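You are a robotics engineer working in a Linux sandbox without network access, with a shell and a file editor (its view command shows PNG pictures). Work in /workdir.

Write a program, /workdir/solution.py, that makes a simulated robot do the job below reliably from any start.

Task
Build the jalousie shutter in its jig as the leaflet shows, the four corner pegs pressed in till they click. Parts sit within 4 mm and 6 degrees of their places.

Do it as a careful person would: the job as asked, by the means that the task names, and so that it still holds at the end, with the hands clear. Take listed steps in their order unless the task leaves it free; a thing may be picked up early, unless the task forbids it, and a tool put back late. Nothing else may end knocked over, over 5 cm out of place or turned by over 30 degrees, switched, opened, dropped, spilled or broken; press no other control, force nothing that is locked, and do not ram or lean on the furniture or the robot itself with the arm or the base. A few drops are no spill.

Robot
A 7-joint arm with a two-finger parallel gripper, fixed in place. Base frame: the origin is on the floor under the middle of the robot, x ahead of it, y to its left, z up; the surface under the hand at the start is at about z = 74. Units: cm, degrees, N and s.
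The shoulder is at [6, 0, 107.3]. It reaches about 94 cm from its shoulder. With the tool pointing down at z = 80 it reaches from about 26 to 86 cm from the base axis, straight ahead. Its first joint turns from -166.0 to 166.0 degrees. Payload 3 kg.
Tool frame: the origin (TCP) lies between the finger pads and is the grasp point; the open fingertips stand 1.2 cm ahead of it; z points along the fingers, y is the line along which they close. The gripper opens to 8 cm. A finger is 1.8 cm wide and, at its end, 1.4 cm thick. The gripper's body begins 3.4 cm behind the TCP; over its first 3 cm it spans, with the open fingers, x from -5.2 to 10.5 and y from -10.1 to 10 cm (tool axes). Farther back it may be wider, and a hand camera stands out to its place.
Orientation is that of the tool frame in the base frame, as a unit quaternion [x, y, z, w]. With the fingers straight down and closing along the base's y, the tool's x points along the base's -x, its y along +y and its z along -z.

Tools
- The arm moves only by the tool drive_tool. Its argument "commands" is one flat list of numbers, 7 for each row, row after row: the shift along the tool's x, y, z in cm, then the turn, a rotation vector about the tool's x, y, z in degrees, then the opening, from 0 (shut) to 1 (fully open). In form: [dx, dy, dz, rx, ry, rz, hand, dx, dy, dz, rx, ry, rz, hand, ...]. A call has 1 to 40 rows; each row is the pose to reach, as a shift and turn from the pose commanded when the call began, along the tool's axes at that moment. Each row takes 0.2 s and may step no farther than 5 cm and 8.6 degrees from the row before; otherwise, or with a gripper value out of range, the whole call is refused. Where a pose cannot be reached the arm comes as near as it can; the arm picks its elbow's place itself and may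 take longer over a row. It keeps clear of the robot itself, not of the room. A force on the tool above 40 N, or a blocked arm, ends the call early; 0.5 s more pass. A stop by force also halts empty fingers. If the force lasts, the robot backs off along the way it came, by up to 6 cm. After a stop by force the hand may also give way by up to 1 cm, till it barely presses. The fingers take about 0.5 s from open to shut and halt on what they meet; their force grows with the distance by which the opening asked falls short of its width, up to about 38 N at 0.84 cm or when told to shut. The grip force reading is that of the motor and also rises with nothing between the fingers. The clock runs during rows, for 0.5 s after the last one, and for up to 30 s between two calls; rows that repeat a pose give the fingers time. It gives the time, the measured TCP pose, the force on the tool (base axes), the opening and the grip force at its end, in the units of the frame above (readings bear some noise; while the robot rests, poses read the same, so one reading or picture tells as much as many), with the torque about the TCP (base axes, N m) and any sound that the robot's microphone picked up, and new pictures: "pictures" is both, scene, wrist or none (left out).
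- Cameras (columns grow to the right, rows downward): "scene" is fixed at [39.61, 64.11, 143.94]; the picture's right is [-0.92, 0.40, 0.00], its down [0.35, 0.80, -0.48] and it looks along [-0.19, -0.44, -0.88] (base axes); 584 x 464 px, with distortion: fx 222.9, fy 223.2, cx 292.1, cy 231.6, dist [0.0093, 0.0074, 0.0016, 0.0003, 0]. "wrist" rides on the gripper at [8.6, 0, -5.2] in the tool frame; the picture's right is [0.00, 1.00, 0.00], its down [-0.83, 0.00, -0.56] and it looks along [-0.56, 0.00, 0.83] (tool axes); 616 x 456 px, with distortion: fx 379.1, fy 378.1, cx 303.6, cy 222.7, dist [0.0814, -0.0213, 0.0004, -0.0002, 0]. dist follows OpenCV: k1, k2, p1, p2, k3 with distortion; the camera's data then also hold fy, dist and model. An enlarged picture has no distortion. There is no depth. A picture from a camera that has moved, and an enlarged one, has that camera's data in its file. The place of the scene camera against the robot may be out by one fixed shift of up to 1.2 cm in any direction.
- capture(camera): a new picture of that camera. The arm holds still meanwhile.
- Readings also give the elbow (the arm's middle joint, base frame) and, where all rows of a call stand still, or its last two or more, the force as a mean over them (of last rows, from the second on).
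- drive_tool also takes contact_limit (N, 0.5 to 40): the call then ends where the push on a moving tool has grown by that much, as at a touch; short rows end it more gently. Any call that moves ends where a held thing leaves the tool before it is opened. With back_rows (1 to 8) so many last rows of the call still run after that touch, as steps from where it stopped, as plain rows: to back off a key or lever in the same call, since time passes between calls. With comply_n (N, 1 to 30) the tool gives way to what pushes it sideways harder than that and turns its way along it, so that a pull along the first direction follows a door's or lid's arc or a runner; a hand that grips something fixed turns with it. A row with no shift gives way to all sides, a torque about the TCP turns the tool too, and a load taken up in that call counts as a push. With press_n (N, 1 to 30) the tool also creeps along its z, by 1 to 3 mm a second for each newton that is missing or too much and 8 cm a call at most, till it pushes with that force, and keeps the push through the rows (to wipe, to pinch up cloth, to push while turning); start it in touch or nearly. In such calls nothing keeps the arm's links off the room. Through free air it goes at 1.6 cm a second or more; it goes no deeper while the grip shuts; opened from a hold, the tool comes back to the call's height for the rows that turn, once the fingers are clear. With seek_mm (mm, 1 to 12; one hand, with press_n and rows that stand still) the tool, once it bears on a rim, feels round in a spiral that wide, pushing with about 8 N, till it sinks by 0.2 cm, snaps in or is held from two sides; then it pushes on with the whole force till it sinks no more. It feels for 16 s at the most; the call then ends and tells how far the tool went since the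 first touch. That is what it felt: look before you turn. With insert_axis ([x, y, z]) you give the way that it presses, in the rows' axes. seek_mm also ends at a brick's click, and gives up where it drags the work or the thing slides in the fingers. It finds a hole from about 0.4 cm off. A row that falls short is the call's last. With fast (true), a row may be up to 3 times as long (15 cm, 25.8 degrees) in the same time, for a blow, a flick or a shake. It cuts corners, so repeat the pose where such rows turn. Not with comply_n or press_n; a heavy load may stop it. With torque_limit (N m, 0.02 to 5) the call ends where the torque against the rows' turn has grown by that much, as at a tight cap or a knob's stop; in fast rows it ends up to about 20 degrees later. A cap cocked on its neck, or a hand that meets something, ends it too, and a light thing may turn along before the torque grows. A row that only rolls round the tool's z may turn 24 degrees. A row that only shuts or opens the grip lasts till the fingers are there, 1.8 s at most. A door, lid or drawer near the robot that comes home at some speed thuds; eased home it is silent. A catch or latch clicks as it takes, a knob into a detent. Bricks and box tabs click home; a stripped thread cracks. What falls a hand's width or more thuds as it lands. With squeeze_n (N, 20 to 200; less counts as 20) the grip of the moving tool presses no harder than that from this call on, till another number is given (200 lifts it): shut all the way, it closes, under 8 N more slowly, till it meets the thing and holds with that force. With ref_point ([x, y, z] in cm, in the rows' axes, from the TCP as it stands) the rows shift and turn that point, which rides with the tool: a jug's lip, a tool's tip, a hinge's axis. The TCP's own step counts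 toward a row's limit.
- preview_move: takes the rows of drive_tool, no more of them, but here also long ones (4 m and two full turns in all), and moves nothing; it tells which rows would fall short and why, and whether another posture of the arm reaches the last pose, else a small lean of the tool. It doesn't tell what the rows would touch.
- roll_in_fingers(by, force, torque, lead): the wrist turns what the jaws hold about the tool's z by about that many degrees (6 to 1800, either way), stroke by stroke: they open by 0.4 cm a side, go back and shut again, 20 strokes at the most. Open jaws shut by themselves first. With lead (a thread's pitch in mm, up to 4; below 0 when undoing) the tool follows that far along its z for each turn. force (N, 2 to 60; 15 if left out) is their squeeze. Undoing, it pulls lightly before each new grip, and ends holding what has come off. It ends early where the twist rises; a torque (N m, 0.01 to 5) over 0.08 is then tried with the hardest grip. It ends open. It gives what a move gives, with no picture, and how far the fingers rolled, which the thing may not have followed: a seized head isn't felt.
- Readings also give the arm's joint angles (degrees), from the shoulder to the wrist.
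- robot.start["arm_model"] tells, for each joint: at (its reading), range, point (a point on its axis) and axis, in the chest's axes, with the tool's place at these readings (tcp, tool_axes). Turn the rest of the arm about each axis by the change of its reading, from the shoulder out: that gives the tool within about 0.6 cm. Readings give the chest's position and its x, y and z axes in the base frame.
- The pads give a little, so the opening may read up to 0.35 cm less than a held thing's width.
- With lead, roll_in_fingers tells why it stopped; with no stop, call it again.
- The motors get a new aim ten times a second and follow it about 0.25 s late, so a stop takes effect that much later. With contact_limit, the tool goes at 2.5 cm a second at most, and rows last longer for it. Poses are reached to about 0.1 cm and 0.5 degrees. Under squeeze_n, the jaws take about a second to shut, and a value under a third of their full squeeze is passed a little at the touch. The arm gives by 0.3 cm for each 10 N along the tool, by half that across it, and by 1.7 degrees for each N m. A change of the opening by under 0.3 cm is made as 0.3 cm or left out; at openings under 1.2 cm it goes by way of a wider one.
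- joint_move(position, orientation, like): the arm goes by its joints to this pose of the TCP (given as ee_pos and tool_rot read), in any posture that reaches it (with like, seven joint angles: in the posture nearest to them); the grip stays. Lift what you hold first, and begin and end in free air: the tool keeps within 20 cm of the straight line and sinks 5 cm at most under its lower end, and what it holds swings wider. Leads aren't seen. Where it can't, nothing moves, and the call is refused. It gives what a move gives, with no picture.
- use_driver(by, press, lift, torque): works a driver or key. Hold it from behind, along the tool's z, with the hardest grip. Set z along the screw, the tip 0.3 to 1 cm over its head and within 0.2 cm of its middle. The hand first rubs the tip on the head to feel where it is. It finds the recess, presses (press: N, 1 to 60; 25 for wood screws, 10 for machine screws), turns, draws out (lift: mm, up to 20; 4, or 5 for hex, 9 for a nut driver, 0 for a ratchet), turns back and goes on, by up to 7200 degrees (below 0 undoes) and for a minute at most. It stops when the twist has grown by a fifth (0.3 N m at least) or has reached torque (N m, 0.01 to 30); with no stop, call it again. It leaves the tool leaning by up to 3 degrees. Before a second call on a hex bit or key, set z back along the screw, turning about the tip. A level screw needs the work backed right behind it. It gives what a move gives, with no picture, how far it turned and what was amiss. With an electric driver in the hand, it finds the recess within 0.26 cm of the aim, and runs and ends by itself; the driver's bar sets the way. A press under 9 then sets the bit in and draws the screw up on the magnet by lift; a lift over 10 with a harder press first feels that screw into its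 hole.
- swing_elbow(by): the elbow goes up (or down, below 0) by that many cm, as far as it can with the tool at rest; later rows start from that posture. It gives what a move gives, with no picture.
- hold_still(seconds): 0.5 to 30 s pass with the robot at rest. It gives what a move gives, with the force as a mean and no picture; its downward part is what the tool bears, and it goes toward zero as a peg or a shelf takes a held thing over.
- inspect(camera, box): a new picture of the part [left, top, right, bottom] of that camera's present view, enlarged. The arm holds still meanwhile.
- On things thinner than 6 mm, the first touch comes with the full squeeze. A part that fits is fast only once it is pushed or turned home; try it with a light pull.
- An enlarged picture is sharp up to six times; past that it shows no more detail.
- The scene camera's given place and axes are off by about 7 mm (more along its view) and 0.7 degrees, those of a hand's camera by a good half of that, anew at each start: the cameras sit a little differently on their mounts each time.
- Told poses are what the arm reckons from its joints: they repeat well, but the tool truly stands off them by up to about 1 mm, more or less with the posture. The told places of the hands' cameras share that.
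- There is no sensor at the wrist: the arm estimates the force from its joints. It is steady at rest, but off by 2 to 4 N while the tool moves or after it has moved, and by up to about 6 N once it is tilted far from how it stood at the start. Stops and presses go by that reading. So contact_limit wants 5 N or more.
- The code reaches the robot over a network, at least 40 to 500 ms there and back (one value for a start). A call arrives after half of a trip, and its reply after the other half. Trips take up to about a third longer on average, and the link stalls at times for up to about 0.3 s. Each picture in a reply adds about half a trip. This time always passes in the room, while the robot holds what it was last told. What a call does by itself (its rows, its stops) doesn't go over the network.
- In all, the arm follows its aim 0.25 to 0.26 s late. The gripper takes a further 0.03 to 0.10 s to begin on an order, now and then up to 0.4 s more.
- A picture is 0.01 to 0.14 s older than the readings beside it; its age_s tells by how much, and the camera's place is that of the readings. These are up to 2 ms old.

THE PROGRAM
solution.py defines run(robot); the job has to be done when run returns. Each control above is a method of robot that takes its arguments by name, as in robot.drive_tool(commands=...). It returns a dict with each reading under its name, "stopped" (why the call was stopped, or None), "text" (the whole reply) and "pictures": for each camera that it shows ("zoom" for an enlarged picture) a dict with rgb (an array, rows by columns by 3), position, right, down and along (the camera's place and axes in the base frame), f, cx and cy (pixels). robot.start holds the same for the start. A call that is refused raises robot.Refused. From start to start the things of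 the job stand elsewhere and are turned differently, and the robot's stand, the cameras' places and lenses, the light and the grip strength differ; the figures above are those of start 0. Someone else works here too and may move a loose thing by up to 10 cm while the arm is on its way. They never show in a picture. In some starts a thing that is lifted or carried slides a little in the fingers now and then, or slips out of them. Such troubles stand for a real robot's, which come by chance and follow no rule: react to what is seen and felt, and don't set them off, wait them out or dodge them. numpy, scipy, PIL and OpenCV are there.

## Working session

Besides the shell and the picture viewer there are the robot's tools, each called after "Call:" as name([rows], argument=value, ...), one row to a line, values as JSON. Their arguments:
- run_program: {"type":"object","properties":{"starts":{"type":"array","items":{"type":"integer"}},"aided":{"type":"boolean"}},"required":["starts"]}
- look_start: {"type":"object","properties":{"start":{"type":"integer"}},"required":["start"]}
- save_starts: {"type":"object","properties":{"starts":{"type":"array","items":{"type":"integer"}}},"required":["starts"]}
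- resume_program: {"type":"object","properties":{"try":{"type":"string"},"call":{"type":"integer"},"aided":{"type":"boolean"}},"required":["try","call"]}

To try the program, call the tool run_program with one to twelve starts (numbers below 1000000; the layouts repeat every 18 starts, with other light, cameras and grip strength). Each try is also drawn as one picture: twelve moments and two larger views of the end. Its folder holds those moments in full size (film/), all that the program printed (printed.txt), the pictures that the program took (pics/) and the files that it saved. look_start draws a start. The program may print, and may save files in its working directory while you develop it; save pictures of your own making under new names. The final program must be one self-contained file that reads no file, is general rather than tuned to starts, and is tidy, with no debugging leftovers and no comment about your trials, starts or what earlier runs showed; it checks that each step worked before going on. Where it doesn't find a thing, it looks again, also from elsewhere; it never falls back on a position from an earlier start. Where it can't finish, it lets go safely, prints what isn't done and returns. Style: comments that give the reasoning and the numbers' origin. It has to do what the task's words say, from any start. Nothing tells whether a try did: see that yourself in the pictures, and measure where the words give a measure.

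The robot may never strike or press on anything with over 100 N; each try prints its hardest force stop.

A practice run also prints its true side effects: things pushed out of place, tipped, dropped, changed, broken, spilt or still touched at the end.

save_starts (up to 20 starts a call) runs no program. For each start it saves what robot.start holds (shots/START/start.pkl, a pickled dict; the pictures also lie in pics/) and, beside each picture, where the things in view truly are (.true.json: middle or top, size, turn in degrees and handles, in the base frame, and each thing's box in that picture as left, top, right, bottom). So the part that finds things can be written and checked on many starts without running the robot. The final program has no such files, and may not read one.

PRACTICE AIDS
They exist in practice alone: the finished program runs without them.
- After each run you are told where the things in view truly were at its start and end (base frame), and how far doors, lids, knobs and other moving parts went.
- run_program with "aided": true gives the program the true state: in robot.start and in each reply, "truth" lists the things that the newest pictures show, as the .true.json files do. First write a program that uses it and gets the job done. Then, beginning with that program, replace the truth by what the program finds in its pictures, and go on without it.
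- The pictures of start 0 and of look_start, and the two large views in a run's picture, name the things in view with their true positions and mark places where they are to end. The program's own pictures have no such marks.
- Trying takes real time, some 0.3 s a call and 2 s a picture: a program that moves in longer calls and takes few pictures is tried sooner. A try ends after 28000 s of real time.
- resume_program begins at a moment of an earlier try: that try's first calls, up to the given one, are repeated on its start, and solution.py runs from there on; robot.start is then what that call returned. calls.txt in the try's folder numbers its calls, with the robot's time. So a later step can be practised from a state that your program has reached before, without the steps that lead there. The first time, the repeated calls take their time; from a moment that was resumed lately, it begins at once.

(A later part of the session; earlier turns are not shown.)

Call:
run_program(starts=[102,103,104,106,109,114])

```text
start 102: the program ran to its end; ended at 683 s after 250 calls; force stops 0; side effects: none; picture: runs/045_start102/film.png
truly, at the start (base frame, cm): short blue rail middle [50.6, 21.7, 75.9], turned 52.0 degrees; slotted blue stile middle [20.7, 66.7, 75.9], turned 49.0 degrees; dark blue cover strip middle [11.9, 78.5, 74.5], turned 45.0 degrees; short blue rail middle [57.1, 23.9, 75.9], turned 45.0 degrees; slotted blue stile middle [16.4, 72.3, 75.9], turned 40.0 degrees; dark blue cover strip middle [5.8, 82.2, 74.5], turned 40.0 degrees; white slat middle [65.2, 41.7, 76.7], turned -67.0 degrees; white slat middle [66.1, 39.5, 76.7], turned -67.0 degrees; white slat middle [67.1, 37.3, 76.7], turned -67.0 degrees; white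 slat middle [68.0, 35.0, 76.7], turned -67.0 degrees; white slat middle [68.9, 32.8, 76.7], turned -67.0 degrees; white slat middle [69.8, 30.6, 76.7], turned -67.0 degrees; white slat middle [70.8, 28.4, 76.7], turned -67.0 degrees; white slat middle [71.7, 26.2, 76.7], turned -67.0 degrees; white slat middle [72.6, 24.0, 76.7], turned -67.0 degrees; corner peg middle [23.5, 42.9, 77.3], turned -48.0 degrees
truly, at the end (base frame, cm): short blue rail middle [30.2, 66.0, 76.8], turned 135.0 degrees; slotted blue stile middle [34.9, 49.1, 76.8], turned -45.0 degrees; dark blue cover strip middle [47.1, 61.3, 79.2], turned 135.0 degrees; short blue rail middle [51.9, 44.4, 76.8], turned -45.0 degrees; slotted blue stile middle [47.1, 61.3, 76.8], turned -45.0 degrees; dark blue cover strip middle [35.0, 49.1, 79.2], turned 135.0 degrees; white slat middle [33.3, 62.8, 76.9], turned -45.0 degrees; white slat middle [35.2, 60.9, 76.9], turned -45.0 degrees; white slat middle [37.2, 59.0, 76.9], turned -45.0 degrees; white slat middle [39.1, 57.1, 76.9], turned -45.0 degrees; white slat middle [41.0, 55.2, 76.9], turned -45.0 degrees; white slat middle [42.9, 53.3, 76.9], turned -45.0 degrees; white slat middle [44.8, 51.4, 76.9], turned -45.0 degrees; white slat middle [46.7, 49.5, 76.9], turned -45.0 degrees; white slat middle [48.7, 47.6, 76.9], turned -45.0 degrees; corner peg middle [36.2, 72.1, 78.1], turned -44.0 degrees
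slid [-0.01  0.01 -0.01 -0.04  0.31 -0.01] 0.93 1.0
slid [-0.01  0.03  0.15 -0.04 -0.29 -0.24] 0.77 0.89
short [ 0.01 -0.09  0.02  0.05  0.    0.26] [1.6, 4.3, 2.8] [-7.93  0.02 -0.27  7.87  0.01 -0.32]
slat check [-0.   -0.   -0.    0.1   0.41  0.03] 0.64
slid [-0.02  0.01  0.06  0.02  0.27 -0.38] 0.89 0.96
peg check [-0.   -0.01  0.02  0.   -0.   -0.  ] 0.67 True
last [0.69, 0.9, 0.7, 0.77, 0.98, 0.98, 0.96, 0.98, 0.98, 0.95, 0.93, 0.9, 0.93, 0.95, 0.91, 0.0, 0.0, 0.96, 0.82]
The shutter is built and its four pegs are home.
end 682.8 34

start 103: the program ran to its end; ended at 765 s after 279 calls; force stops 0; side effects: none; picture: runs/045_start103/film.png
truly, at the start (base frame, cm): short blue rail middle [44.0, 23.0, 75.9], turned 46.0 degrees; slotted blue stile middle [23.9, 67.9, 75.9], turned 51.0 degrees; dark blue cover strip middle [14.9, 78.5, 74.5], turned 46.0 degrees; short blue rail middle [61.0, 21.0, 75.9], turned 40.0 degrees; slotted blue stile middle [16.9, 73.4, 75.9], turned 44.0 degrees; dark blue cover strip middle [6.2, 82.2, 74.5], turned 54.0 degrees; white slat middle [65.5, 46.1, 76.7], turned -45.0 degrees; white slat middle [67.2, 44.4, 76.7], turned -45.0 degrees; white slat middle [68.9, 42.7, 76.7], turned -45.0 degrees; white slat middle [70.6, 41.0, 76.7], turned -45.0 degrees; white slat middle [72.2, 39.3, 76.7], turned -45.0 degrees; white slat middle [73.9, 37.6, 76.7], turned -45.0 degrees; white slat middle [75.6, 35.9, 76.7], turned -45.0 degrees; white slat middle [77.3, 34.2, 76.7], turned -45.0 degrees; white slat middle [79.0, 32.5, 76.7], turned -45.0 degrees; corner peg middle [21.7, 48.9, 77.3], turned -53.0 degrees
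truly, at the end (base frame, cm): short blue rail middle [51.9, 44.4, 76.8], turned -45.0 degrees; slotted blue stile middle [35.0, 49.0, 76.8], turned -45.0 degrees; dark blue cover strip middle [47.1, 61.2, 79.2], turned 135.0 degrees; short blue rail middle [30.2, 66.0, 76.8], turned -45.0 degrees; slotted blue stile middle [47.1, 61.2, 76.8], turned -45.0 degrees; dark blue cover strip middle [35.0, 49.1, 79.2], turned 135.0 degrees; white slat middle [33.4, 62.8, 76.9], turned -45.0 degrees; white slat middle [35.3, 60.9, 76.9], turned -45.0 degrees; white slat middle [37.2, 59.0, 76.9], turned -45.0 degrees; white slat middle [39.1, 57.0, 76.9], turned -45.0 degrees; white slat middle [40.9, 55.1, 76.9], turned -45.0 degrees; white slat middle [42.9, 53.2, 76.9], turned -45.0 degrees; white slat middle [44.8, 51.3, 76.9], turned -45.0 degrees; white slat middle [46.7, 49.4, 76.9], turned -45.0 degrees; white slat middle [48.8, 47.6, 76.9], turned -45.0 degrees; corner peg middle [45.8, 38.3, 78.1], turned -90.0 degrees
plan stile 9.9 grasp [0.  0.  1.8] lean (array([ 0.,  0., -0.]), np.float64(180.0)) (np.float64(2.8), 0.25)
slid [-0.04  0.02  0.15  0.04  0.46 -0.05] 0.86 0.93
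slid [-0.01  0.03 -0.03 -0.06 -3.28 -0.16] 0.81 0.93
slid [ 0.    0.03 -0.13  0.07 -3.05 -0.18] 0.87 1.0
short [ 0.01  0.04  0.21 -0.14  0.56  0.32] [0.1, -2.8, 5.6] [-7.88 -0.1   1.7   7.92  0.02  1.81]
short [ 0.08 -0.03  0.22  0.35  0.67  0.12] [0.1, -1.7, 4.6] [-7.81 -0.09  1.65  7.99 -0.02  1.79]
short [ 0.03 -0.09  0.22  0.11  0.68  0.  ] [-1.1, -1.5, 5.6] [-7.85 -0.09  1.71  7.95 -0.06  1.84]
Looking again, as the slat does not go into its slots.
MISHAP t 468.5 pic 137 at [ 14.71  -2.93   8.71 -88.6 ]
hunt slat 0.85 [ 42.81  10.97   1.74  -3.34   3.57 -90.1 ]
peg check [ 0.01  0.    0.03 -0.    0.    0.  ] 0.58 True
last [0.98, 0.97, 0.77, 0.94, 0.99, 0.98, 0.98, 0.98, 0.98, 0.96, 0.91, 0.85, 0.78, 0.96, 0.98, 0.0, 0.0, 0.97, 0.83]
The shutter is built and its four pegs are home.
end 765.1 42

start 104: the program ran to its end; ended at 1689 s after 474 calls; force stops 0; side effects: none; picture: runs/045_start104/film.png
truly, at the start (base frame, cm): short blue rail middle [44.2, 25.4, 75.9], turned 53.0 degrees; slotted blue stile middle [22.0, 68.7, 75.9], turned 46.0 degrees; dark blue cover strip middle [15.5, 80.0, 74.5], turned 40.0 degrees; short blue rail middle [59.1, 30.3, 75.9], turned 69.0 degrees; slotted blue stile middle [17.3, 72.1, 75.9], turned 44.0 degrees; dark blue cover strip middle [6.8, 80.7, 74.5], turned 43.0 degrees; white slat middle [67.4, 45.1, 76.7], turned -45.0 degrees; white slat middle [69.1, 43.4, 76.7], turned -45.0 degrees; white slat middle [70.8, 41.7, 76.7], turned -45.0 degrees; white slat middle [72.4, 40.0, 76.7], turned -45.0 degrees; white slat middle [74.1, 38.2, 76.7], turned -45.0 degrees; white slat middle [75.8, 36.5, 76.7], turned -45.0 degrees; white slat middle [77.5, 34.8, 76.7], turned -45.0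 degrees; white slat middle [79.2, 33.1, 76.7], turned -45.0 degrees; white slat middle [80.9, 31.4, 76.7], turned -45.0 degrees; corner peg middle [22.7, 44.9, 77.3], turned -20.0 degrees
truly, at the end (base frame, cm): short blue rail middle [30.2, 66.0, 76.8], turned -45.0 degrees; slotted blue stile middle [34.9, 49.0, 76.8], turned -45.0 degrees; dark blue cover strip middle [46.9, 61.0, 79.2], turned 134.0 degrees; short blue rail middle [51.8, 44.3, 76.8], turned 135.0 degrees; slotted blue stile middle [47.1, 61.2, 76.8], turned -45.0 degrees; dark blue cover strip middle [34.8, 49.1, 79.2], turned 135.0 degrees; white slat middle [33.4, 62.8, 76.9], turned -45.0 degrees; white slat middle [35.3, 60.8, 76.9], turned -45.0 degrees; white slat middle [37.2, 58.9, 76.9], turned -45.0 degrees; white slat middle [39.1, 57.0, 76.9], turned -45.0 degrees; white slat middle [41.0, 55.1, 76.9], turned -45.0 degrees; white slat middle [42.9, 53.2, 76.9], turned -45.0 degrees; white slat middle [44.8, 51.3, 76.9], turned -45.0 degrees; white slat middle [46.8, 49.4, 76.9], turned -45.0 degrees; white slat middle [48.7, 47.5, 76.9], turned -45.0 degrees; corner peg middle [22.8, 45.1, 77.3], turned -21.0 degrees
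g 1.46 [-0.2, -1.2, 0.4]
wiggle [ 0.05  0.03  1.44  0.03  0.15 -0.06]
peg 1.46 [-0.2, -0.4, 0.2]
wiggle [ 0.08  0.06  1.45 -0.05 -0.06  0.19]
peg 1.43 [-0.9, 0.6, 1.0]
wiggle [ 0.07 -0.    1.44 -0.06  0.09  0.11]
Looking again, as the peg does not go into its hole.
MISHAP t 913.6 pic 219 at [ 15.22   8.05   9.32 -60.15]
hunt peg 0.38 [ -4.66 -19.95   5.57 157.35 -33.2  -57.91]
hunt peg 0.47 [  -5.07  -19.82    5.98   11.48 -163.79    6.84]
hunt peg 0.98 [ 14.64   6.1    5.09 -61.18  65.38 117.78]
Looking again, as the fingers could not get at the peg.
MISHAP t 1059.5 pic 243 at [  5.25   4.95  23.48 -29.92]
hunt peg 0.29 [29.5   7.71  7.06 -9.78 90.34 -0.54]
hunt peg 0.4 [ -4.58 -19.57   5.9  156.99   9.69 -58.5 ]
hunt peg 0.97 [ 14.64   6.06   5.08 -69.99  42.98  92.98]
Looking again, as the fingers could not get at the peg.
MISHAP t 1197.5 pic 265 at [  5.28   4.95  23.45 -30.18]
hunt peg 0.96 [ 14.62   6.08   5.04 -43.98 -59.31 -51.83]
Looking again, as the fingers could not get at the peg.
MISHAP t 1220.5 pic 269 at [ 18.34   1.23  23.41 -52.11]
hunt peg 0.97 [ 14.63   6.07   5.01 -48.7  -57.28 -45.28]
Looking again, as the fingers could not get at the peg.
MISHAP t 1245.0 pic 273 at [ 18.38   1.33  23.46 -52.09]
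hunt peg 0.36 [  33.54    7.83    7.66 -119.14  -23.58  116.1 ]
hunt peg 0.51 [  -4.97  -19.93    6.14 -118.79 -114.65   24.71]
hunt peg 0.98 [ 14.66   6.09   5.08 -71.27  37.94  87.35]
Looking again, as the fingers could not get at the peg.
MISHAP t 1386.6 pic 295 at [  5.22   4.98  23.37 -29.92]
hunt peg 0.96 [  14.65    6.09    5.04   13.81  -90.8  -126.3 ]
Looking again, as the fingers could not get at the peg.
MISHAP t 1409.1 pic 299 at [ 18.44   1.3   23.42 -52.23]
hunt peg 0.32 [ 28.93   6.23   1.73  74.84 -90.5  -82.78]
hunt peg 0.42 [  -5.15  -19.41    6.04   63.85 -138.83   11.6 ]
hunt peg 0.96 [ 14.61   6.09   5.12 -69.41 -16.79  16.88]
Looking again, as the fingers could not get at the peg.
MISHAP t 1547.5 pic 321 at [  5.28   4.96  23.47 -30.2 ]
hunt peg 0.39 [ 30.99  11.66   5.66  65.43   1.36 -77.55]
hunt peg 0.48 [  -5.12  -19.76    6.32   24.21 -161.02    7.19]
hunt peg 0.96 [  14.65    6.08    5.06   22.62  -93.61 -132.98]
Looking again, as the fingers could not get at the peg.
MISHAP t 1683.5 pic 343 at [  5.28   4.97  23.5  -30.2 ]
Giving up, as the tries for the pegs are used up.
last [0.94, 0.7, 0.91, 0.56, 0.96, 0.98, 0.98, 0.98, 0.94, 0.97, 0.86, 0.81, 0.64, 0.73, 1.0, 0.0]
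Not done: 3 peg(s) not fitted.
end 1689.1 102

start 106: the program ran to its end; ended at 722 s after 250 calls; force stops 0; side effects: none; picture: runs/045_start106/film.png
truly, at the start (base frame, cm): short blue rail middle [45.1, 24.0, 75.9], turned 47.0 degrees; slotted blue stile middle [25.9, 70.0, 75.9], turned 39.0 degrees; dark blue cover strip middle [15.1, 79.6, 74.5], turned 45.0 degrees; short blue rail middle [55.8, 23.6, 75.9], turned 47.0 degrees; slotted blue stile middle [18.6, 75.3, 75.9], turned 49.0 degrees; dark blue cover strip middle [5.9, 83.5, 74.5], turned 44.0 degrees; white slat middle [70.0, 43.7, 76.7], turned -85.0 degrees; white slat middle [70.2, 41.3, 76.7], turned -85.0 degrees; white slat middle [70.5, 38.9, 76.7], turned -85.0 degrees; white slat middle [70.7, 36.5, 76.7], turned -85.0 degrees; white slat middle [70.9, 34.1, 76.7], turned -85.0 degrees; white slat middle [71.1, 31.7, 76.7], turned -85.0 degrees; white slat middle [71.4, 29.3, 76.7], turned -85.0 degrees; white slat middle [71.6, 27.0, 76.7], turned -85.0 degrees; white slat middle [71.8, 24.6, 76.7], turned -85.0 degrees; corner peg middle [28.2, 47.2, 77.3], turned -51.0 degrees
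truly, at the end (base frame, cm): short blue rail middle [30.3, 66.0, 76.8], turned -45.0 degrees; slotted blue stile middle [35.0, 49.1, 76.8], turned -45.0 degrees; dark blue cover strip middle [47.2, 61.2, 79.2], turned 135.0 degrees; short blue rail middle [51.9, 44.3, 76.8], turned -45.0 degrees; slotted blue stile middle [47.2, 61.2, 76.8], turned -45.0 degrees; dark blue cover strip middle [35.0, 49.1, 79.2], turned 135.0 degrees; white slat middle [33.5, 62.9, 76.9], turned -45.0 degrees; white slat middle [35.3, 60.9, 76.9], turned -45.0 degrees; white slat middle [37.2, 59.0, 76.9], turned -45.0 degrees; white slat middle [39.2, 57.1, 76.9], turned -45.0 degrees; white slat middle [41.0, 55.1, 76.9], turned -45.0 degrees; white slat middle [42.9, 53.2, 76.9], turned -45.0 degrees; white slat middle [44.9, 51.3, 76.9], turned -45.0 degrees; white slat middle [46.8, 49.4, 76.9], turned -45.0 degrees; white slat middle [48.7, 47.5, 76.9], turned -45.0 degrees; corner peg middle [36.3, 72.0, 78.1], turned -47.0 degrees
plan stile 7.8 grasp [-1.   0.   1.1] lean (array([ 0., -0.,  0.]), np.float64(-0.0)) (np.float64(2.8), 0.25)
slid [ 0.01  0.01 -0.38 -0.05  6.34  0.04] 0.85 1.0
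slid [ 0.04  0.01  0.16 -0.11  0.05 -0.04] 0.88 0.95
peg check [-0.01 -0.02 -0.03  0.   -0.   -0.  ] 0.61 True
peg check [-0.02 -0.01 -0.06  0.   -0.   -0.  ] 0.62 True
last [0.94, 0.98, 0.9, 0.9, 0.99, 0.98, 0.99, 0.98, 0.98, 0.98, 1.0, 1.0, 0.98, 0.94, 1.0, 0.0, 0.79, 0.98, 1.0]
The shutter is built and its four pegs are home.
end 722.1 32

start 109: the program ran to its end; ended at 782 s after 276 calls; force stops 0; side effects: none; picture: runs/045_start109/film.png
truly, at the start (base frame, cm): short blue rail middle [49.0, 21.2, 75.9], turned 35.0 degrees; slotted blue stile middle [22.7, 68.3, 75.9], turned 51.0 degrees; dark blue cover strip middle [16.4, 80.8, 74.5], turned 45.0 degrees; short blue rail middle [58.6, 27.2, 75.9], turned 40.0 degrees; slotted blue stile middle [16.7, 72.4, 75.9], turned 46.0 degrees; dark blue cover strip middle [5.9, 83.8, 74.5], turned 52.0 degrees; white slat middle [65.2, 38.8, 76.7], turned -45.0 degrees; white slat middle [66.9, 37.1, 76.7], turned -45.0 degrees; white slat middle [68.6, 35.4, 76.7], turned -45.0 degrees; white slat middle [70.3, 33.7, 76.7], turned -45.0 degrees; white slat middle [72.0, 32.0, 76.7], turned -45.0 degrees; white slat middle [73.7, 30.3, 76.7], turned -45.0 degrees; white slat middle [75.4, 28.7, 76.7], turned -45.0 degrees; white slat middle [77.1, 27.0, 76.7], turned -45.0 degrees; white slat middle [78.8, 25.3, 76.7], turned -45.0 degrees; corner peg middle [22.8, 53.6, 77.3], turned -52.0 degrees
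truly, at the end (base frame, cm): short blue rail middle [51.8, 44.3, 76.8], turned -45.0 degrees; slotted blue stile middle [34.9, 49.1, 76.8], turned -45.0 degrees; dark blue cover strip middle [47.1, 61.2, 79.2], turned 135.0 degrees; short blue rail middle [30.2, 66.0, 76.8], turned -45.0 degrees; slotted blue stile middle [47.0, 61.2, 76.8], turned -45.0 degrees; dark blue cover strip middle [34.9, 49.1, 79.2], turned 135.0 degrees; white slat middle [33.3, 62.8, 76.9], turned -45.0 degrees; white slat middle [35.3, 60.9, 76.9], turned -45.0 degrees; white slat middle [37.2, 59.0, 76.9], turned -45.0 degrees; white slat middle [39.0, 57.0, 76.9], turned -45.0 degrees; white slat middle [41.0, 55.1, 76.9], turned -45.0 degrees; white slat middle [42.8, 53.2, 76.9], turned -45.0 degrees; white slat middle [44.8, 51.4, 76.9], turned -45.0 degrees; white slat middle [46.8, 49.5, 76.9], turned -45.0 degrees; white slat middle [48.7, 47.6, 76.9], turned -45.0 degrees; corner peg middle [45.8, 38.2, 78.1], turned -90.0 degrees
short [ 0.02 -0.04  0.02 -0.08  0.03 -0.03] [-0.3, 0.8, 2.9] [-7.94 -0.03 -0.3   7.86 -0.04 -0.52]
slid [ 0.   -0.03 -0.32 -0.01  0.34  0.06] 0.9 1.0
short [ 0.06 -0.03  0.16  0.02  0.65  0.21] [1.3, -1.4, 5.7] [-7.81 -0.07  1.47  7.99  0.01  1.64]
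short [ 0.09  0.    0.25 -0.17  0.51  0.17] [2.2, -0.8, 3.7] [-7.82 -0.09  1.75  7.98 -0.01  1.86]
short [ 0.03 -0.07  0.24  0.26  0.76  0.21] [1.1, -1.3, 5.0] [-7.86 -0.09  1.67  7.94  0.    1.83]
short [ 0.1  -0.1   0.23  0.2   0.54  0.24] [1.0, -1.7, 5.9] [-7.82 -0.1   1.69  7.98 -0.    1.8 ]
Looking again, as the slat does not go into its slots.
MISHAP t 472.7 pic 134 at [ 14.67  -2.02   8.6  -89.6 ]
hunt slat 0.6 [  47.94    5.63    2.73  127.25 -126.04   -1.2 ]
slid [ 0.02 -0.03 -0.46  0.   -0.71  0.04] 0.73 0.95
slid [ 0.   -0.01 -0.34 -0.04 -2.65 -0.02] 0.85 0.94
short [ 0.04  0.01  0.19 -0.27  0.67  0.21] [2.2, -0.1, 4.5] [ 7.97 -0.05  1.67 -7.83 -0.13  1.52]
peg check [-0.   -0.01  0.03  0.   -0.   -0.  ] 0.64 True
last [0.99, 0.97, 0.99, 0.97, 0.99, 0.98, 0.98, 0.98, 0.99, 0.99, 0.99, 0.99, 1.0, 1.0, 1.0, 0.0, 0.0, 1.0, 0.96]
The shutter is built and its four pegs are home.
end 782.1 38

start 114: the program ran to its end; ended at 688 s after 250 calls; force stops 0; side effects: none; picture: runs/045_start114/film.png
truly, at the start (base frame, cm): short blue rail middle [53.0, 18.2, 75.9], turned 54.0 degrees; slotted blue stile middle [28.5, 75.1, 75.9], turned 44.0 degrees; dark blue cover strip middle [11.4, 77.1, 74.5], turned 46.0 degrees; short blue rail middle [58.6, 29.5, 75.9], turned 14.0 degrees; slotted blue stile middle [20.0, 75.4, 75.9], turned 47.0 degrees; dark blue cover strip middle [7.4, 84.2, 74.5], turned 48.0 degrees; white slat middle [68.1, 46.3, 76.7], turned -52.0 degrees; white slat middle [69.5, 44.4, 76.7], turned -52.0 degrees; white slat middle [71.0, 42.5, 76.7], turned -52.0 degrees; white slat middle [72.5, 40.6, 76.7], turned -52.0 degrees; white slat middle [73.9, 38.7, 76.7], turned -52.0 degrees; white slat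 middle [75.4, 36.8, 76.7], turned -52.0 degrees; white slat middle [76.9, 34.9, 76.7], turned -52.0 degrees; white slat middle [78.3, 33.0, 76.7], turned -52.0 degrees; white slat middle [79.8, 31.1, 76.7], turned -52.0 degrees; corner peg middle [35.3, 42.2, 77.3], turned -49.0 degrees
truly, at the end (base frame, cm): short blue rail middle [51.8, 44.3, 76.8], turned 135.0 degrees; slotted blue stile middle [34.9, 49.1, 76.8], turned -45.0 degrees; dark blue cover strip middle [47.1, 61.3, 79.2], turned 135.0 degrees; short blue rail middle [30.2, 66.0, 76.8], turned -45.0 degrees; slotted blue stile middle [47.1, 61.3, 76.8], turned -45.0 degrees; dark blue cover strip middle [35.0, 49.1, 79.2], turned 135.0 degrees; white slat middle [33.4, 62.8, 76.9], turned -45.0 degrees; white slat middle [35.3, 60.9, 76.9], turned -45.0 degrees; white slat middle [37.2, 59.1, 76.9], turned -45.0 degrees; white slat middle [39.1, 57.1, 76.9], turned -45.0 degrees; white slat middle [41.0, 55.2, 76.9], turned -45.0 degrees; white slat middle [42.9, 53.3, 76.9], turned -45.0 degrees; white slat middle [44.8, 51.3, 76.9], turned -45.0 degrees; white slat middle [46.7, 49.4, 76.9], turned -45.0 degrees; white slat middle [48.6, 47.6, 76.9], turned -45.0 degrees; corner peg middle [36.3, 72.1, 78.1], turned -45.0 degrees
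peg check [ 0.01  0.01  0.05 -0.    0.   -0.  ] 0.44 True
peg check [ 0.   -0.02 -0.01  0.    0.    0.  ] 0.68 True
last [0.98, 0.89, 0.77, 0.76, 0.98, 0.98, 0.98, 0.98, 0.99, 0.98, 0.99, 0.98, 0.86, 0.96, 1.0, 0.0, 0.0, 1.0, 0.92]
The shutter is built and its four pegs are home.
end 688.1 31
```

```bash
cd /workdir; grep -n "=== step\|MISHAP" runs/045_start104/log.txt | sed -n 12,40p; n=$(grep -n "=== step 13" runs/045_start104/log.txt | head -1 | cut -d: -f1); m=$(grep -n "MISHAP" runs/045_start104/log.txt | head -1 | cut -d: -f1); sed -n "${n},${m}p" runs/045_start104/log.txt | grep -v "^tight\|^register\|^  \[" | cut -c1-210 | head -150
```

```text
429:=== step 11 slat 413.3 state 11
467:=== step 12 slat 446.8 state 12
510:=== step 13 cover strip 476.8 state 13
545:=== step 14 cover strip 515.3 state 14
583:=== step 15 peg 555.1 state 15
630:=== step 16 peg 596.9 state 16
748:MISHAP t 734.6 pic 165 at [ 17.6    6.32  12.57 -45.  ]
758:=== step 16 peg 756.3 state 17
858:MISHAP t 821.1 pic 191 at [ 15.34   8.28   9.33 -45.1 ]
880:=== step 16 peg 849.7 state 18
973:MISHAP t 913.6 pic 219 at [ 15.22   8.05   9.32 -60.15]
994:=== step 16 peg 941.3 state 19
1040:MISHAP t 1059.5 pic 243 at [  5.25   4.95  23.48 -29.92]
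1050:=== step 16 peg 1082.5 state 20
1096:MISHAP t 1197.5 pic 265 at [  5.28   4.95  23.45 -30.18]
1106:=== step 16 peg 1220.5 state 21
1107:MISHAP t 1220.5 pic 269 at [ 18.34   1.23  23.41 -52.11]
1117:=== step 16 peg 1245.0 state 22
1118:MISHAP t 1245.0 pic 273 at [ 18.38   1.33  23.46 -52.09]
1128:=== step 16 peg 1270.3 state 23
1175:MISHAP t 1386.6 pic 295 at [  5.22   4.98  23.37 -29.92]
1185:=== step 16 peg 1409.1 state 24
1186:MISHAP t 1409.1 pic 299 at [ 18.44   1.3   23.42 -52.23]
1196:=== step 16 peg 1433.0 state 25
1242:MISHAP t 1547.5 pic 321 at [  5.28   4.96  23.47 -30.2 ]
1252:=== step 16 peg 1570.0 state 26
1298:MISHAP t 1683.5 pic 343 at [  5.28   4.97  23.5  -30.2 ]
=== step 13 cover strip 476.8 state 13
plan cover strip 2.7 grasp [-9.    0.    0.85] lean (array([ 0., -0.,  0.]), np.float64(-0.0)) (np.float64(2.8), 0.5)
  t=482.7 [ 8.71 74.15 82.12] miss [-0.03 -0.05  0.09  0.11  0.04  0.06] F [0.0, -0.8, -0.4] op 3.81 0.0 j [ 99  54 -15  75  15  53  41] {'pictures': 'wrist'}  
track cover strip [ 0.03  0.02  0.02  0.   -0.    0.1 ] 1.0
  t=484.5 [ 8.83 74.15 81.47] miss [ 0.03  0.04  0.01  0.04 -0.11  0.07] F [-0.6, -0.4, 0.3] op 3.81 0.0 j [ 98  54 -15  75  15  52  40] {}  
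  t=488.6 [ 8.79 74.19 75.31] miss [ 0.02 -0.02 -0.03  0.04 -0.11  0.07] F [0.7, -1.5, -0.4] op 3.81 0.1 j [ 97  61 -13  72  15  49  41] {'contact_limit': 6.0}  
  t=489.9 [ 8.79 74.18 75.29] miss [ 0.01 -0.   -0.04 -0.01  0.03  0.05] F [0.7, -1.4, -0.5] op 2.72 32.9 j [ 97  61 -13  72  15  48  41] {}  
  t=492.9 [ 8.85 74.13 84.94] miss [ 0.02  0.07  0.04 -0.09  0.24  0.04] F [-1.6, -0.9, -2.8] op 2.72 33.3 j [ 99  51 -16  76  15  55  41] {'pictures': 'wrist'}  
  t=500.0 [51.4  48.39 84.7 ] miss [ 0.01 -0.03 -0.14 -0.01  0.31  0.06] F [-1.1, -1.1, -1.0] op 2.72 33.1 j [ 52  36  -6 101   6  43 -92] {'pictures': 'wrist'}  
slid [ 0.   -0.01  0.13  0.    0.1   0.05] 0.87 0.87
slid [ 0.   -0.01  0.15  0.   -0.11  0.03] 0.87 0.86
  t=503.2 [53.36 54.35 83.22] miss [ 0.02 -0.04 -0.02 -0.2   0.14 -0.19] F [0.0, -0.8, -1.4] op 2.72 33.3 j [ 56  48  -7  83   1  49 -85] {'pictures': 'wrist'}  
line up [-0.06  0.02 -0.09 -0.23  0.17 -0.13]
  t=509.2 [53.49 54.91 79.97] miss [ 0.11  0.    0.07 -0.02 -0.02  0.03] F [0.0, -0.4, 0.8] op 2.72 33.1 j [ 52  52  -4  81   4  48 -88] {'contact_limit': 20, 'pictures': 'wrist'}  
down True [-0.    0.   -0.07 -0.01  0.31  0.12] [0.0, -0.4, 0.8] [0.26, 0.38, 0.01]
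  t=510.5 [53.47 54.9  79.92] miss [ 0.09 -0.03 -0.01 -0.01  0.19 -0.03] F [-0.4, -0.4, -1.3] op 3.81 0.0 j [ 52  52  -4  81   4  47 -88] {}  
  t=512.0 [53.42 54.89 82.87] miss [ 0.09 -0.06 -0.06 -0.01  0.13 -0.02] F [0.3, -0.2, -2.3] op 3.81 0.1 j [ 53  48  -5  82   5  50 -88] {}  
  t=515.3 [ 47.59  60.83 107.29] miss [-0.15  0.03 -0.02  0.05  0.21 -0.13] F [-0.3, -0.7, 0.5] op 8.01 0.1 j [ 69  45 -12  54 -16  89 -74] {'pictures': 'wrist'}  
check cover strip [ 0.01 -0.01 -0.08  0.   -0.11  0.16] 0.96
=== step 14 cover strip 515.3 state 14
plan cover strip 3.2 grasp [-9.    0.    0.85] lean (array([ 0., -0.,  0.]), np.float64(-0.0)) (np.float64(2.8), 0.5)
  t=521.3 [ 0.16 74.62 82.39] miss [-0.09 -0.17  0.35  0.58  0.1   0.18] F [0.1, 0.4, -0.6] op 3.84 0.1 j [103  54 -12  74  12  53  46] {'pictures': 'wrist'}  
track cover strip [ 0.04  0.05  0.    0.   -0.    0.01] 1.0
  t=523.2 [ 0.35 74.67 81.46] miss [ 0.04 -0.02  0.03 -0.21 -0.08 -0.19] F [0.1, -0.9, -0.6] op 3.84 0.0 j [103  56 -12  72  12  54  46] {}  
  t=527.3 [ 0.36 74.61 75.39] miss [ 0.01  0.03  0.05 -0.21 -0.08 -0.19] F [-1.0, 0.9, -0.7] op 3.84 0.0 j [102  62 -10  69  12  50  46] {'contact_limit': 6.0}  
  t=528.5 [ 0.35 74.62 75.39] miss [ 0.    0.    0.03 -0.19  0.05 -0.14] F [-1.1, 0.7, -0.8] op 2.72 32.7 j [102  62 -10  69  12  50  46] {}  
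  t=531.5 [ 0.32 74.62 84.87] miss [-0.02  0.   -0.02 -0.09 -0.07 -0.09] F [0.4, -0.4, -2.3] op 2.72 33.0 j [103  52 -13  73  12  56  46] {'pictures': 'wrist'}  
  t=539.3 [47.92 44.81 84.72] miss [-0.06  0.18 -0.2  -0.16  0.34  0.  ] F [0.1, -0.5, -0.6] op 2.72 32.5 j [ 51  29  -5 113   4  37 -91] {'pictures': 'wrist'}  
slid [ 0.01 -0.01  0.04  0.    0.11  0.15] 0.87 0.87
slid [ 0.01 -0.01  0.03  0.    0.21  0.15] 0.87 0.87
  t=542.7 [41.75 42.82 83.42] miss [ 0.01 -0.04  0.12 -0.02  0.04  0.19] F [0.4, -0.9, -0.9] op 2.72 33.6 j [ 59  24  -8 125  -4  32 -80] {'pictures': 'wrist'}  
slid [ 0.01 -0.01  0.03  0.02  0.09  0.13] 0.85 0.85
slid [ 0.01 -0.01  0.03  0.02  0.09  0.13] 0.85 0.85
line up [-0.02  0.01  0.01 -0.    0.38  0.16]
  t=548.7 [41.24 42.67 80.06] miss [ 0.12 -0.07  0.08 -0.11 -0.12  0.07] F [-0.3, 0.3, 0.0] op 2.72 33.6 j [ 54  28  -4 126   4  26 -87] {'contact_limit': 20, 'pictures': 'wrist'}  
slid [ 0.01 -0.    0.02  0.    0.07  0.07] 0.94 0.93
down True [ 0.04  0.07 -0.09 -0.13  0.31  0.04] [-0.3, 0.3, 0.0] [0.05, 0.06, 0.24]
  t=550.3 [41.25 42.64 80.01] miss [ 0.03 -0.04  0.01  0.11  0.44  0.09] F [-0.3, 0.3, -0.3] op 3.81 0.0 j [ 54  28  -3 126   4  26 -87] {}  
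  t=551.8 [41.21 42.64 83.05] miss [ 0.05 -0.05  0.04  0.07  0.31  0.06] F [0.2, -0.3, -2.2] op 3.81 0.0 j [ 54  24  -4 126   3  30 -87] {}  
  t=555.1 [ 35.39  48.64 107.28] miss [-0.15 -0.02 -0.04  0.25  0.36 -0.18] F [-0.9, -0.7, -1.3] op 8.01 0.0 j [ 69   9  -3 107 -23  75 -60] {'pictures': 'wrist'}  
check cover strip [ 0.    0.07 -0.1  -0.02 -0.16 -0.01] 0.98
=== step 15 peg 555.1 state 15
plan peg 3.9 grasp [0.  0.  0.8] lean (array([-0., -0.,  0.]), np.float64(-45.00000000000002)) (0.8, 0.8)
  t=559.8 [34.   40.87 82.05] miss [ 0.12  0.03  0.01  0.09  0.35 -0.18] F [-1.0, -1.3, -0.2] op 2.38 0.1 j [ 60  18  -4 138   4  23 -62] {'pictures': 'wrist'}  
track block [ 0.01 -0.06 -0.06  0.    0.    0.2 ] 0.71
track peg [ 0.03 -0.03  0.   -0.    0.    0.  ] 0.5
  t=561.8 [34.02 40.9  81.42] miss [0.07 0.01 0.04 0.09 0.35 0.19] F [-0.5, -0.7, -0.9] op 2.38 0.0 j [ 60  20  -4 138   4  23 -63] {}  
  t=564.5 [34.04 40.92 78.13] miss [0.08 0.04 0.05 0.09 0.35 0.03] F [-1.0, 0.0, 0.2] op 2.38 0.0 j [ 59  25  -3 137   5  19 -63] {'contact_limit': 6.0}  
  t=565.8 [34.04 40.93 78.13] miss [0.07 0.03 0.04 0.06 0.25 0.18] F [-1.0, 0.1, 0.3] op 0.73 32.7 j [ 59  25  -3 137   5  19 -63] {}  
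  t=568.3 [33.98 40.89 85.38] miss [ 0.04 -0.05 -0.01  0.04  0.17  0.13] F [-1.0, -1.1, -1.4] op 0.73 33.0 j [ 62  14  -6 138   4  28 -62] {'pictures': 'wrist'}  
slid [-0.   -0.01  0.15 -0.01 -0.    0.  ] 0.76 0.76
  t=573.0 [36.4  71.99 85.35] miss [ 0.03  0.    0.1   0.05  0.4  -0.1 ] F [-1.1, -1.7, 0.2] op 0.73 33.0 j [ 70  59  -6  58   5  62 -25] {'pictures': 'wrist'}  
slid [ 0.02 -0.01  0.14  0.    0.03 -0.  ] 0.74 0.74
slid [ -0.02  -0.01   0.44   0.01 -13.98   0.  ] 0.74 0.79
  t=575.4 [36.38 72.05 83.96] miss [ 0.06  0.    0.02 -0.09 -0.01 -0.  ] F [0.0, -1.7, -1.1] op 0.73 32.9 j [ 70  61  -5  57   5  62 -25] {'pictures': 'wrist'}  
slid [ 0.02 -0.01  0.14  0.03  0.03 -0.  ] 0.82 0.82
line up [ 0.   -0.04 -0.02  0.06  0.33  0.06]
  t=577.4 [36.37 72.01 83.76] miss [ 0.02  0.02  0.06 -0.17  0.06 -0.01] F [-1.6, -1.9, -0.5] op 0.73 33.5 j [ 70  61  -5  57   5  62 -25] {}  
  t=579.7 [36.34 72.04 81.56] miss [ 0.05 -0.01  0.36 -0.09 -0.02 -0.01] F [-1.0, -1.8, 5.0] op 0.73 33.4 j [ 70  64  -5  56   5  60 -25] {'contact_limit': 10}  
peg 0.36 [-1.0, -1.8, 5.0]
peg in [-0.02 -0.03  0.35  0.    0.31  0.05]
  t=581.8 [36.34 72.03 81.55] miss [ 0.02 -0.03  0.01  0.06  0.14 -0.03] F [-0.2, 0.0, 0.1] op 2.63 0.1 j [ 70  63  -5  56   5  60 -25] {}  
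  t=583.5 [36.38 71.95 85.71] miss [-0.07  0.02 -0.33 -0.04  0.18 -0.02] F [-0.6, -0.9, -1.7] op 2.63 0.1 j [ 70  59  -5  58   4  63 -25] {}  
  t=585.2 [36.35 72.03 86.81] miss [ 0.02 -0.02  0.06  0.37  0.18 -0.06] F [-1.2, -0.7, -0.9] op 0.0 24.3 j [ 70  58  -4  57   5  64 -25] {}  
  t=587.8 [36.37 72.12 84.22] miss [ 0.11 -0.01  2.07  0.37  0.18 -0.22] F [-1.0, -0.3, -0.6] op 0.0 23.6 j [ 69  61  -4  56   4  63 -25] {'contact_limit': 6.0} stopped in row 9: the force on the tool changed b
  t=589.2 [36.31 72.06 84.17] miss [ 0.04 -0.07  2.02  0.37  0.02 -0.22] F [-0.6, -1.2, 0.0] op 0.0 24.1 j [ 69  61  -4  57   4  63 -24] {'contact_limit': 6.0} stopped in row 4: the force on the tool changed by
touch 1.821946332975288 [-0.6, -1.2, 0.0]
  t=593.9 [36.38 72.19 82.27] miss [ 0.17 -0.   -1.9  -0.44  0.35  0.43] F [-4.8, -7.3, 23.1] op 0.0 24.4 j [ 69  63  -4  56   4  61 -25] {'press_n': 22, 'insert_axis': [-0.001424408805327129, -0.00707002909835
press 22 [-0.18 -0.01  0.08  0.44 -0.35 -0.43] [-4.8, -7.3, 23.1] True
  t=595.4 [36.45 71.99 83.79] miss [-0.2   0.06 -1.48  0.08 -0.4   0.  ] F [0.4, -0.6, -1.0] op 0.0 24.1 j [ 69  61  -4  57   3  62 -25] {}  
  t=596.9 [36.38 68.79 87.51] miss [ 0.04 -0.03  0.   -0.08 -0.09  0.  ] F [-0.4, -0.4, -2.3] op 7.98 0.0 j [ 66  45  -1  84   7  43 -29] {'pictures': 'wrist'}  
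peg check [-0.01 -0.01 -0.    0.   -0.    0.  ] 0.5 True
=== step 16 peg 596.9 state 16
plan peg 0.7 grasp [0.  0.  0.8] lean (array([-0., -0.,  0.]), np.float64(-45.00000000000002)) (0.8, 0.8)
  t=601.2 [30.13 42.3  81.89] miss [ 0.16 -0.09 -0.1   0.12  0.2  -0.38] F [-0.4, 0.0, -1.3] op 2.41 0.1 j [ 60  18   1 140   0  23 -55] {'pictures': 'wrist'}  
track block [-0.08 -0.02  0.05 -0.   -0.    0.19] 0.73
track peg [ 0.09 -0.06 -0.01 -0.    0.    0.  ] 0.55
  t=603.2 [30.32 42.32 81.46] miss [ 0.03  0.04  0.03  0.12  0.19 -0.01] F [0.2, -1.2, -0.6] op 2.41 0.0 j [ 59  19   1 139   0  22 -55] {}  
  t=605.9 [30.31 42.3  78.16] miss [ 0.02  0.02  0.04  0.12  0.19 -0.01] F [-0.3, -0.3, 0.4] op 2.41 0.0 j [ 59  24   1 138  -1  18 -55] {'contact_limit': 6.0}  
  t=607.1 [30.31 42.29 78.16] miss [0.   0.01 0.03 0.09 0.14 0.51] F [-0.4, -0.2, 0.3] op 0.73 33.5 j [ 59  24   1 138  -1  18 -55] {}  
  t=609.6 [30.28 42.29 85.44] miss [ 0.02 -0.03  0.01  0.06  0.09  0.35] F [-0.6, -0.7, -1.9] op 0.73 32.5 j [ 58  12   2 140   0  28 -55] {'pictures': 'wrist'}  
slid [ 0.   -0.01  0.11  0.02  0.   -0.  ] 0.58 0.58
slid [  0.01  -0.02   0.39   0.   -14.     0.  ] 0.58 0.83
  t=614.2 [58.02 50.15 85.12] miss [-0.08  0.02  0.03  0.16  0.37 -0.24] F [0.1, -0.7, -0.1] op 0.73 32.8 j [ 53  53 -10  69  -1  68 -43] {'pictures': 'wrist'}  
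slid [-0.  0.  0.  0.  0.  0.] 0.83 0.83
  t=616.5 [57.95 50.26 83.62] miss [-0.02 -0.04 -0.01  0.06  0.1  -0.29] F [-0.4, -1.1, 0.6] op 0.73 32.9 j [ 53  54 -10  69  -1  67 -43] {'pictures': 'wrist'}  
slid [-0.01  0.    0.    0.    0.   -0.  ] 0.83 0.83
line up [-0.03  0.04 -0.04  0.06  0.17 -0.22]
  t=618.6 [58.03 50.39 83.46] miss [ 0.03 -0.02  0.09 -0.25  0.13  0.01] F [0.4, -0.8, -0.1] op 0.73 33.0 j [ 53  55 -10  69  -1  67 -43] {}  
  t=620.0 [58.07 50.4  83.4 ] miss [-0.53  0.03  2.46 -0.09  0.13  0.03] F [-0.3, -1.0, 1.1] op 0.73 32.7 j [ 53  55 -10  68  -2  67 -43] {'contact_limit': 10} stopped in row 3: the force on the tool changed by
  t=621.4 [58.06 50.41 83.4 ] miss [-0.52  0.02  2.47 -0.09  0.13  0.03] F [-0.1, -1.6, 0.5] op 0.73 33.4 j [ 53  55 -10  68  -2  67 -43] {'contact_limit': 10} stopped in row 4: the force on the tool changed by
peg 2.52 [-0.1, -1.6, 0.5]
  t=637.8 [58.37 49.84 82.36] miss [-0.29  0.3  -1.15 -0.41 -0.81  0.69] F [-0.3, -0.5, 1.4] op 0.73 32.6 j [ 52  56  -9  68  -3  67 -43] {'press_n': 10, 'insert_axis': [-0.23730234055980215, 0.0014041558613006
seek [-0.85  0.33  1.31 -0.5  -0.68  0.71] ['chest position: [-0.01, -0.02, 107.3]', 'chest axes: [[1.0, 0.0, 0.0001], [0.0, 1.0, 0.0001], [-0.0001, -0.0001, 1.0]]', 'stopped in row 8: it sank and bears again, 
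  t=642.5 [58.4  50.35 81.86] miss [ 0.14  0.35 -0.48 -0.34 -0.44  0.08] F [3.7, -2.7, 9.6] op 0.73 33.1 j [ 52  57  -9  66  -3  67 -42] {'press_n': 10, 'insert_axis': [-0.2511121908109546, 0.005402498105526676
wiggle [-0.23  0.36  0.95 -0.34 -0.44  0.08]
slid [ 0.    0.01  0.63 -0.    0.01  0.  ] 0.14 0.53
slid [-0.09  0.01  0.25  0.02 20.01 -0.  ] 0.53 0.55
in hand peg 0.53 155
peg in [-0.31 -0.28  1.57  0.17  0.85  0.18]
  t=644.7 [58.07 50.36 83.71] miss [ 0.19 -0.33 -0.62  0.46  0.55  0.04] F [0.8, -0.6, -2.0] op 0.73 32.8 j [ 52  55  -8  68  -3  68 -42] {'pictures': 'wrist'}  
slid [ 0. -0. -0.  0.  0. -0.] 0.38 0.38
slid [ 0.01  0.01 -0.66  0.02 20.   -0.  ] 0.38 0.52
in hand peg 0.38 157
  t=646.9 [57.95 50.36 83.03] miss [ 0.04 -0.02  0.06  0.03  0.35 -0.22] F [0.3, 0.0, 0.0] op 0.73 33.1 j [ 52  55  -8  69  -3  66 -42] {'pictures': 'wrist'}  
slid [ 0.01  0.    0.03 -0.    0.01 -0.  ] 0.46 0.47
slid [ 0.    0.01 -0.58  0.01 20.   -0.  ] 0.46 0.55
in hand peg 0.46 159
line up [ 0.01 -0.02  0.04 -0.2   0.06 -0.19]
  t=649.0 [57.9  50.28 82.72] miss [ 0.01  0.    0.04 -0.13  0.09  0.18] F [-0.5, -0.7, 0.7] op 0.73 32.8 j [ 52  55  -8  69  -3  66 -42] {}  
  t=650.7 [57.82 50.16 81.64] miss [-0.44 -0.08  1.4  -0.03  0.01  0.03] F [-1.3, -1.5, 1.8] op 0.73 32.4 j [ 52  56  -8  69  -3  65 -42] {'contact_limit': 10} stopped in row 5: the force on the tool changed by
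  t=652.0 [57.85 50.21 81.64] miss [-0.4  -0.05  1.41  0.07 -0.23 -0.12] F [-1.7, -0.4, 1.8] op 0.73 33.0 j [ 51  56  -8  68  -3  66 -42] {'contact_limit': 10} stopped in row 3: the force on the tool changed by
peg 1.46 [-1.7, -0.4, 1.8]
  t=656.7 [57.79 50.26 81.14] miss [ 0.12 -0.11 -0.49  0.15  0.01 -0.11] F [-7.6, -4.6, 9.7] op 0.73 32.5 j [ 51  57  -7  68  -3  66 -42] {'press_n': 10, 'insert_axis': [-0.24139447663144098, -0.002463004946001
wiggle [-0.23 -0.11  0.93  0.15  0.01 -0.11]
slid [ 0.01 -0.01  0.13 -0.    0.01  0.  ] 0.48 0.47
slid [ 0.02 -0.01 -0.25 -0.   15.01  0.  ] 0.48 0.62
in hand peg 0.48 161
peg in [ 0.03  0.09  0.87  0.19  0.16 -0.19]
  t=659.0 [57.78 50.26 81.15] miss [ 0.01 -0.02  0.03  0.05  0.16  0.05] F [0.1, 0.0, 0.6] op 2.63 0.1 j [ 51  56  -7  69  -3  65 -42] {}  
  t=660.7 [57.95 50.25 85.27] miss [ 0.09  0.16 -0.35 -0.    0.43  0.36] F [-0.7, 0.5, -2.4] op 2.63 0.1 j [ 51  53  -7  69  -4  68 -42] {}  
  t=662.8 [57.86 50.39 86.66] miss [ 0.03 -0.05 -0.02 -0.25 -0.26 -0.33] F [0.5, -0.5, -0.3] op 0.0 24.0 j [ 46  44  -3  83   2  52 -47] {}  
  t=666.2 [58.02 50.57 82.57] miss [ 0.21  0.11  0.48 -0.25  0.39  0.16] F [-0.3, -0.3, -0.4] op 0.0 24.1 j [ 46  48  -2  82   2  48 -48] {'contact_limit': 6.0} stopped in row 13: the force on the tool changed 
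  t=667.6 [57.97 50.53 82.61] miss [ 0.17  0.06  0.53 -0.09  0.23  0.16] F [0.6, 0.1, -0.3] op 0.0 24.3 j [ 46  48  -2  82   2  49 -48] {'contact_limit': 6.0} stopped in row 3: the force on the tool changed by 
touch 0.3267303436151168 [0.6, 0.1, -0.3]
  t=672.4 [58.09 50.68 82.49] miss [ 0.31  0.18 -0.13 -0.58  1.04  0.32] F [-0.9, 0.8, 22.1] op 0.0 23.8 j [ 45  49  -2  83   2  48 -48] {'press_n': 22, 'insert_axis': [0.008486342230455607, 2.4006625828729145e
press 22 [-0.32 -0.18 -0.21  0.58 -1.04 -0.32] [-0.9, 0.8, 22.1] False
  t=677.0 [57.99 50.62 82.49] miss [ 0.26  0.08 -0.   -0.17  0.15 -0.25] F [-0.1, 5.3, 26.2] op 0.0 23.9 j [ 46  49  -2  82   2  49 -47] {'press_n': 26, 'insert_axis': [0.022591117574225238, 0.00858118420342006
press 26 [-0.26 -0.08 -0.21  0.17 -0.15  0.25] [-0.1, 5.3, 26.2] False
  t=681.7 [58.4  49.93 82.43] miss [-0.43  0.49 -0.06 -0.17 -0.01 -0.33] F [7.1, -1.5, 29.4] op 0.0 23.9 j [ 45  49  -2  82   2  49 -47] {'press_n': 30, 'insert_axis': [0.007068041385400041, 0.00140841412569446
press 30 [ 0.44 -0.49 -0.15  0.17  0.01  0.33] [7.1, -1.5, 29.4] False
  t=683.2 [57.65 49.81 83.43] miss [-0.09 -0.72 -2.01  0.97 -1.14  0.32] F [0.6, -0.4, -2.2] op 0.0 24.2 j [ 45  47  -2  83   1  51 -47] {}  
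  t=685.1 [58.07 47.11 87.57] miss [ 0.01  0.01  0.01 -0.28 -0.17  0.1 ] F [-1.5, 0.8, -1.9] op 8.01 0.0 j [ 38  37   4  96   8  40 -55] {'pictures': 'wrist'}  
peg check [-0.   -0.    0.12  0.   -0.    0.  ] 0.14 False
  t=687.3 [57.9  50.42 86.75] miss [ 0.06 -0.01  0.07  0.31  0.31 -0.09] F [-0.9, -0.4, -0.2] op 0.0 16.2 j [ 44  44   0  83   1  53 -47] {}  
  t=690.9 [57.95 50.55 82.54] miss [ 0.19  0.04  0.45  0.23  0.39 -0.01] F [-0.5, -0.3, 0.3] op 0.0 16.2 j [ 44  48   0  82   1  49 -47] {'contact_limit': 6.0} stopped in row 14: the force on the tool changed b
  t=692.5 [57.98 50.55 82.56] miss [ 0.19  0.07  0.47 -0.17  0.47 -0.  ] F [-1.2, -0.6, 0.2] op 0.0 15.9 j [ 44  48   0  82   1  49 -46] {'contact_limit': 6.0} stopped in row 3: the force on the tool changed by
touch 0.2772669755997354 [-1.2, -0.6, 0.2]
  t=697.2 [58.16 50.56 82.48] miss [ 0.19  0.25 -0.08 -0.17  0.63 -0.  ] F [-2.2, -2.4, 21.7] op 0.0 15.9 j [ 44  49   0  82   1  49 -47] {'press_n': 22, 'insert_axis': [0.012727296369759767, 0.0014323709840848
press 22 [-0.2  -0.25 -0.2   0.17 -0.63  0.  ] [-2.2, -2.4, 21.7] False
  t=701.9 [58.02 50.59 82.47] miss [ 0.23  0.11 -0.01 -0.41  0.23 -0.  ] F [0.9, 2.1, 26.7] op 0.0 16.2 j [ 44  49   0  82   0  49 -46] {'press_n': 26, 'insert_axis': [0.015555717816558156, 0.001436343286045365
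press 26 [-0.23 -0.11 -0.19  0.41 -0.23  0.  ] [0.9, 2.1, 26.7] False
  t=706.6 [58.   50.45 82.48] miss [ 0.09  0.09  0.01 -0.25  0.39 -0.  ] F [3.2, 4.1, 30.3] op 0.0 16.5 j [ 44  48   0  82   0  48 -46] {'press_n': 30, 'insert_axis': [0.008478323060518583, 0.005669553457647396
press 30 [-0.09 -0.09 -0.2   0.25 -0.39  0.  ] [3.2, 4.1, 30.3] False
  t=708.1 [57.65 50.01 83.4 ] miss [-0.42 -0.33 -2.09  0.73 -1.05 -0.  ] F [-0.4, -0.6, -1.1] op 0.0 16.2 j [ 44  47   0  83   0  50 -46] {}  
  t=710.0 [58.03 47.12 87.63] miss [ 0.03 -0.03  0.07 -0.04 -0.41  0.08] F [-0.8, -0.9, -1.3] op 7.95 0.0 j [ 36  37   5  96   6  41 -54] {'pictures': 'wrist'}  
peg check [ 0.   -0.    0.21  0.    0.    0.  ] 0.11 False
  t=712.2 [57.87 50.39 86.81] miss [ 0.03 -0.04  0.13 -0.09  0.55 -0.01] F [0.2, 0.1, 0.1] op 0.0 25.9 j [ 43  44   1  84   0  52 -46] {}  
  t=715.7 [57.97 50.52 82.56] miss [ 0.16  0.06  0.47 -0.25  0.72 -0.17] F [-0.1, -0.1, 1.1] op 0.0 25.5 j [ 43  48   2  83  -1  48 -46] {'contact_limit': 6.0} stopped in row 14: the force on the tool changed b
  t=717.1 [58.02 50.56 82.55] miss [ 0.2   0.11  0.46 -0.09  0.23 -0.17] F [0.1, 0.7, 1.2] op 0.0 25.7 j [ 43  49   2  82  -1  49 -45] {'contact_limit': 6.0} stopped in row 3: the force on the tool changed by a
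```

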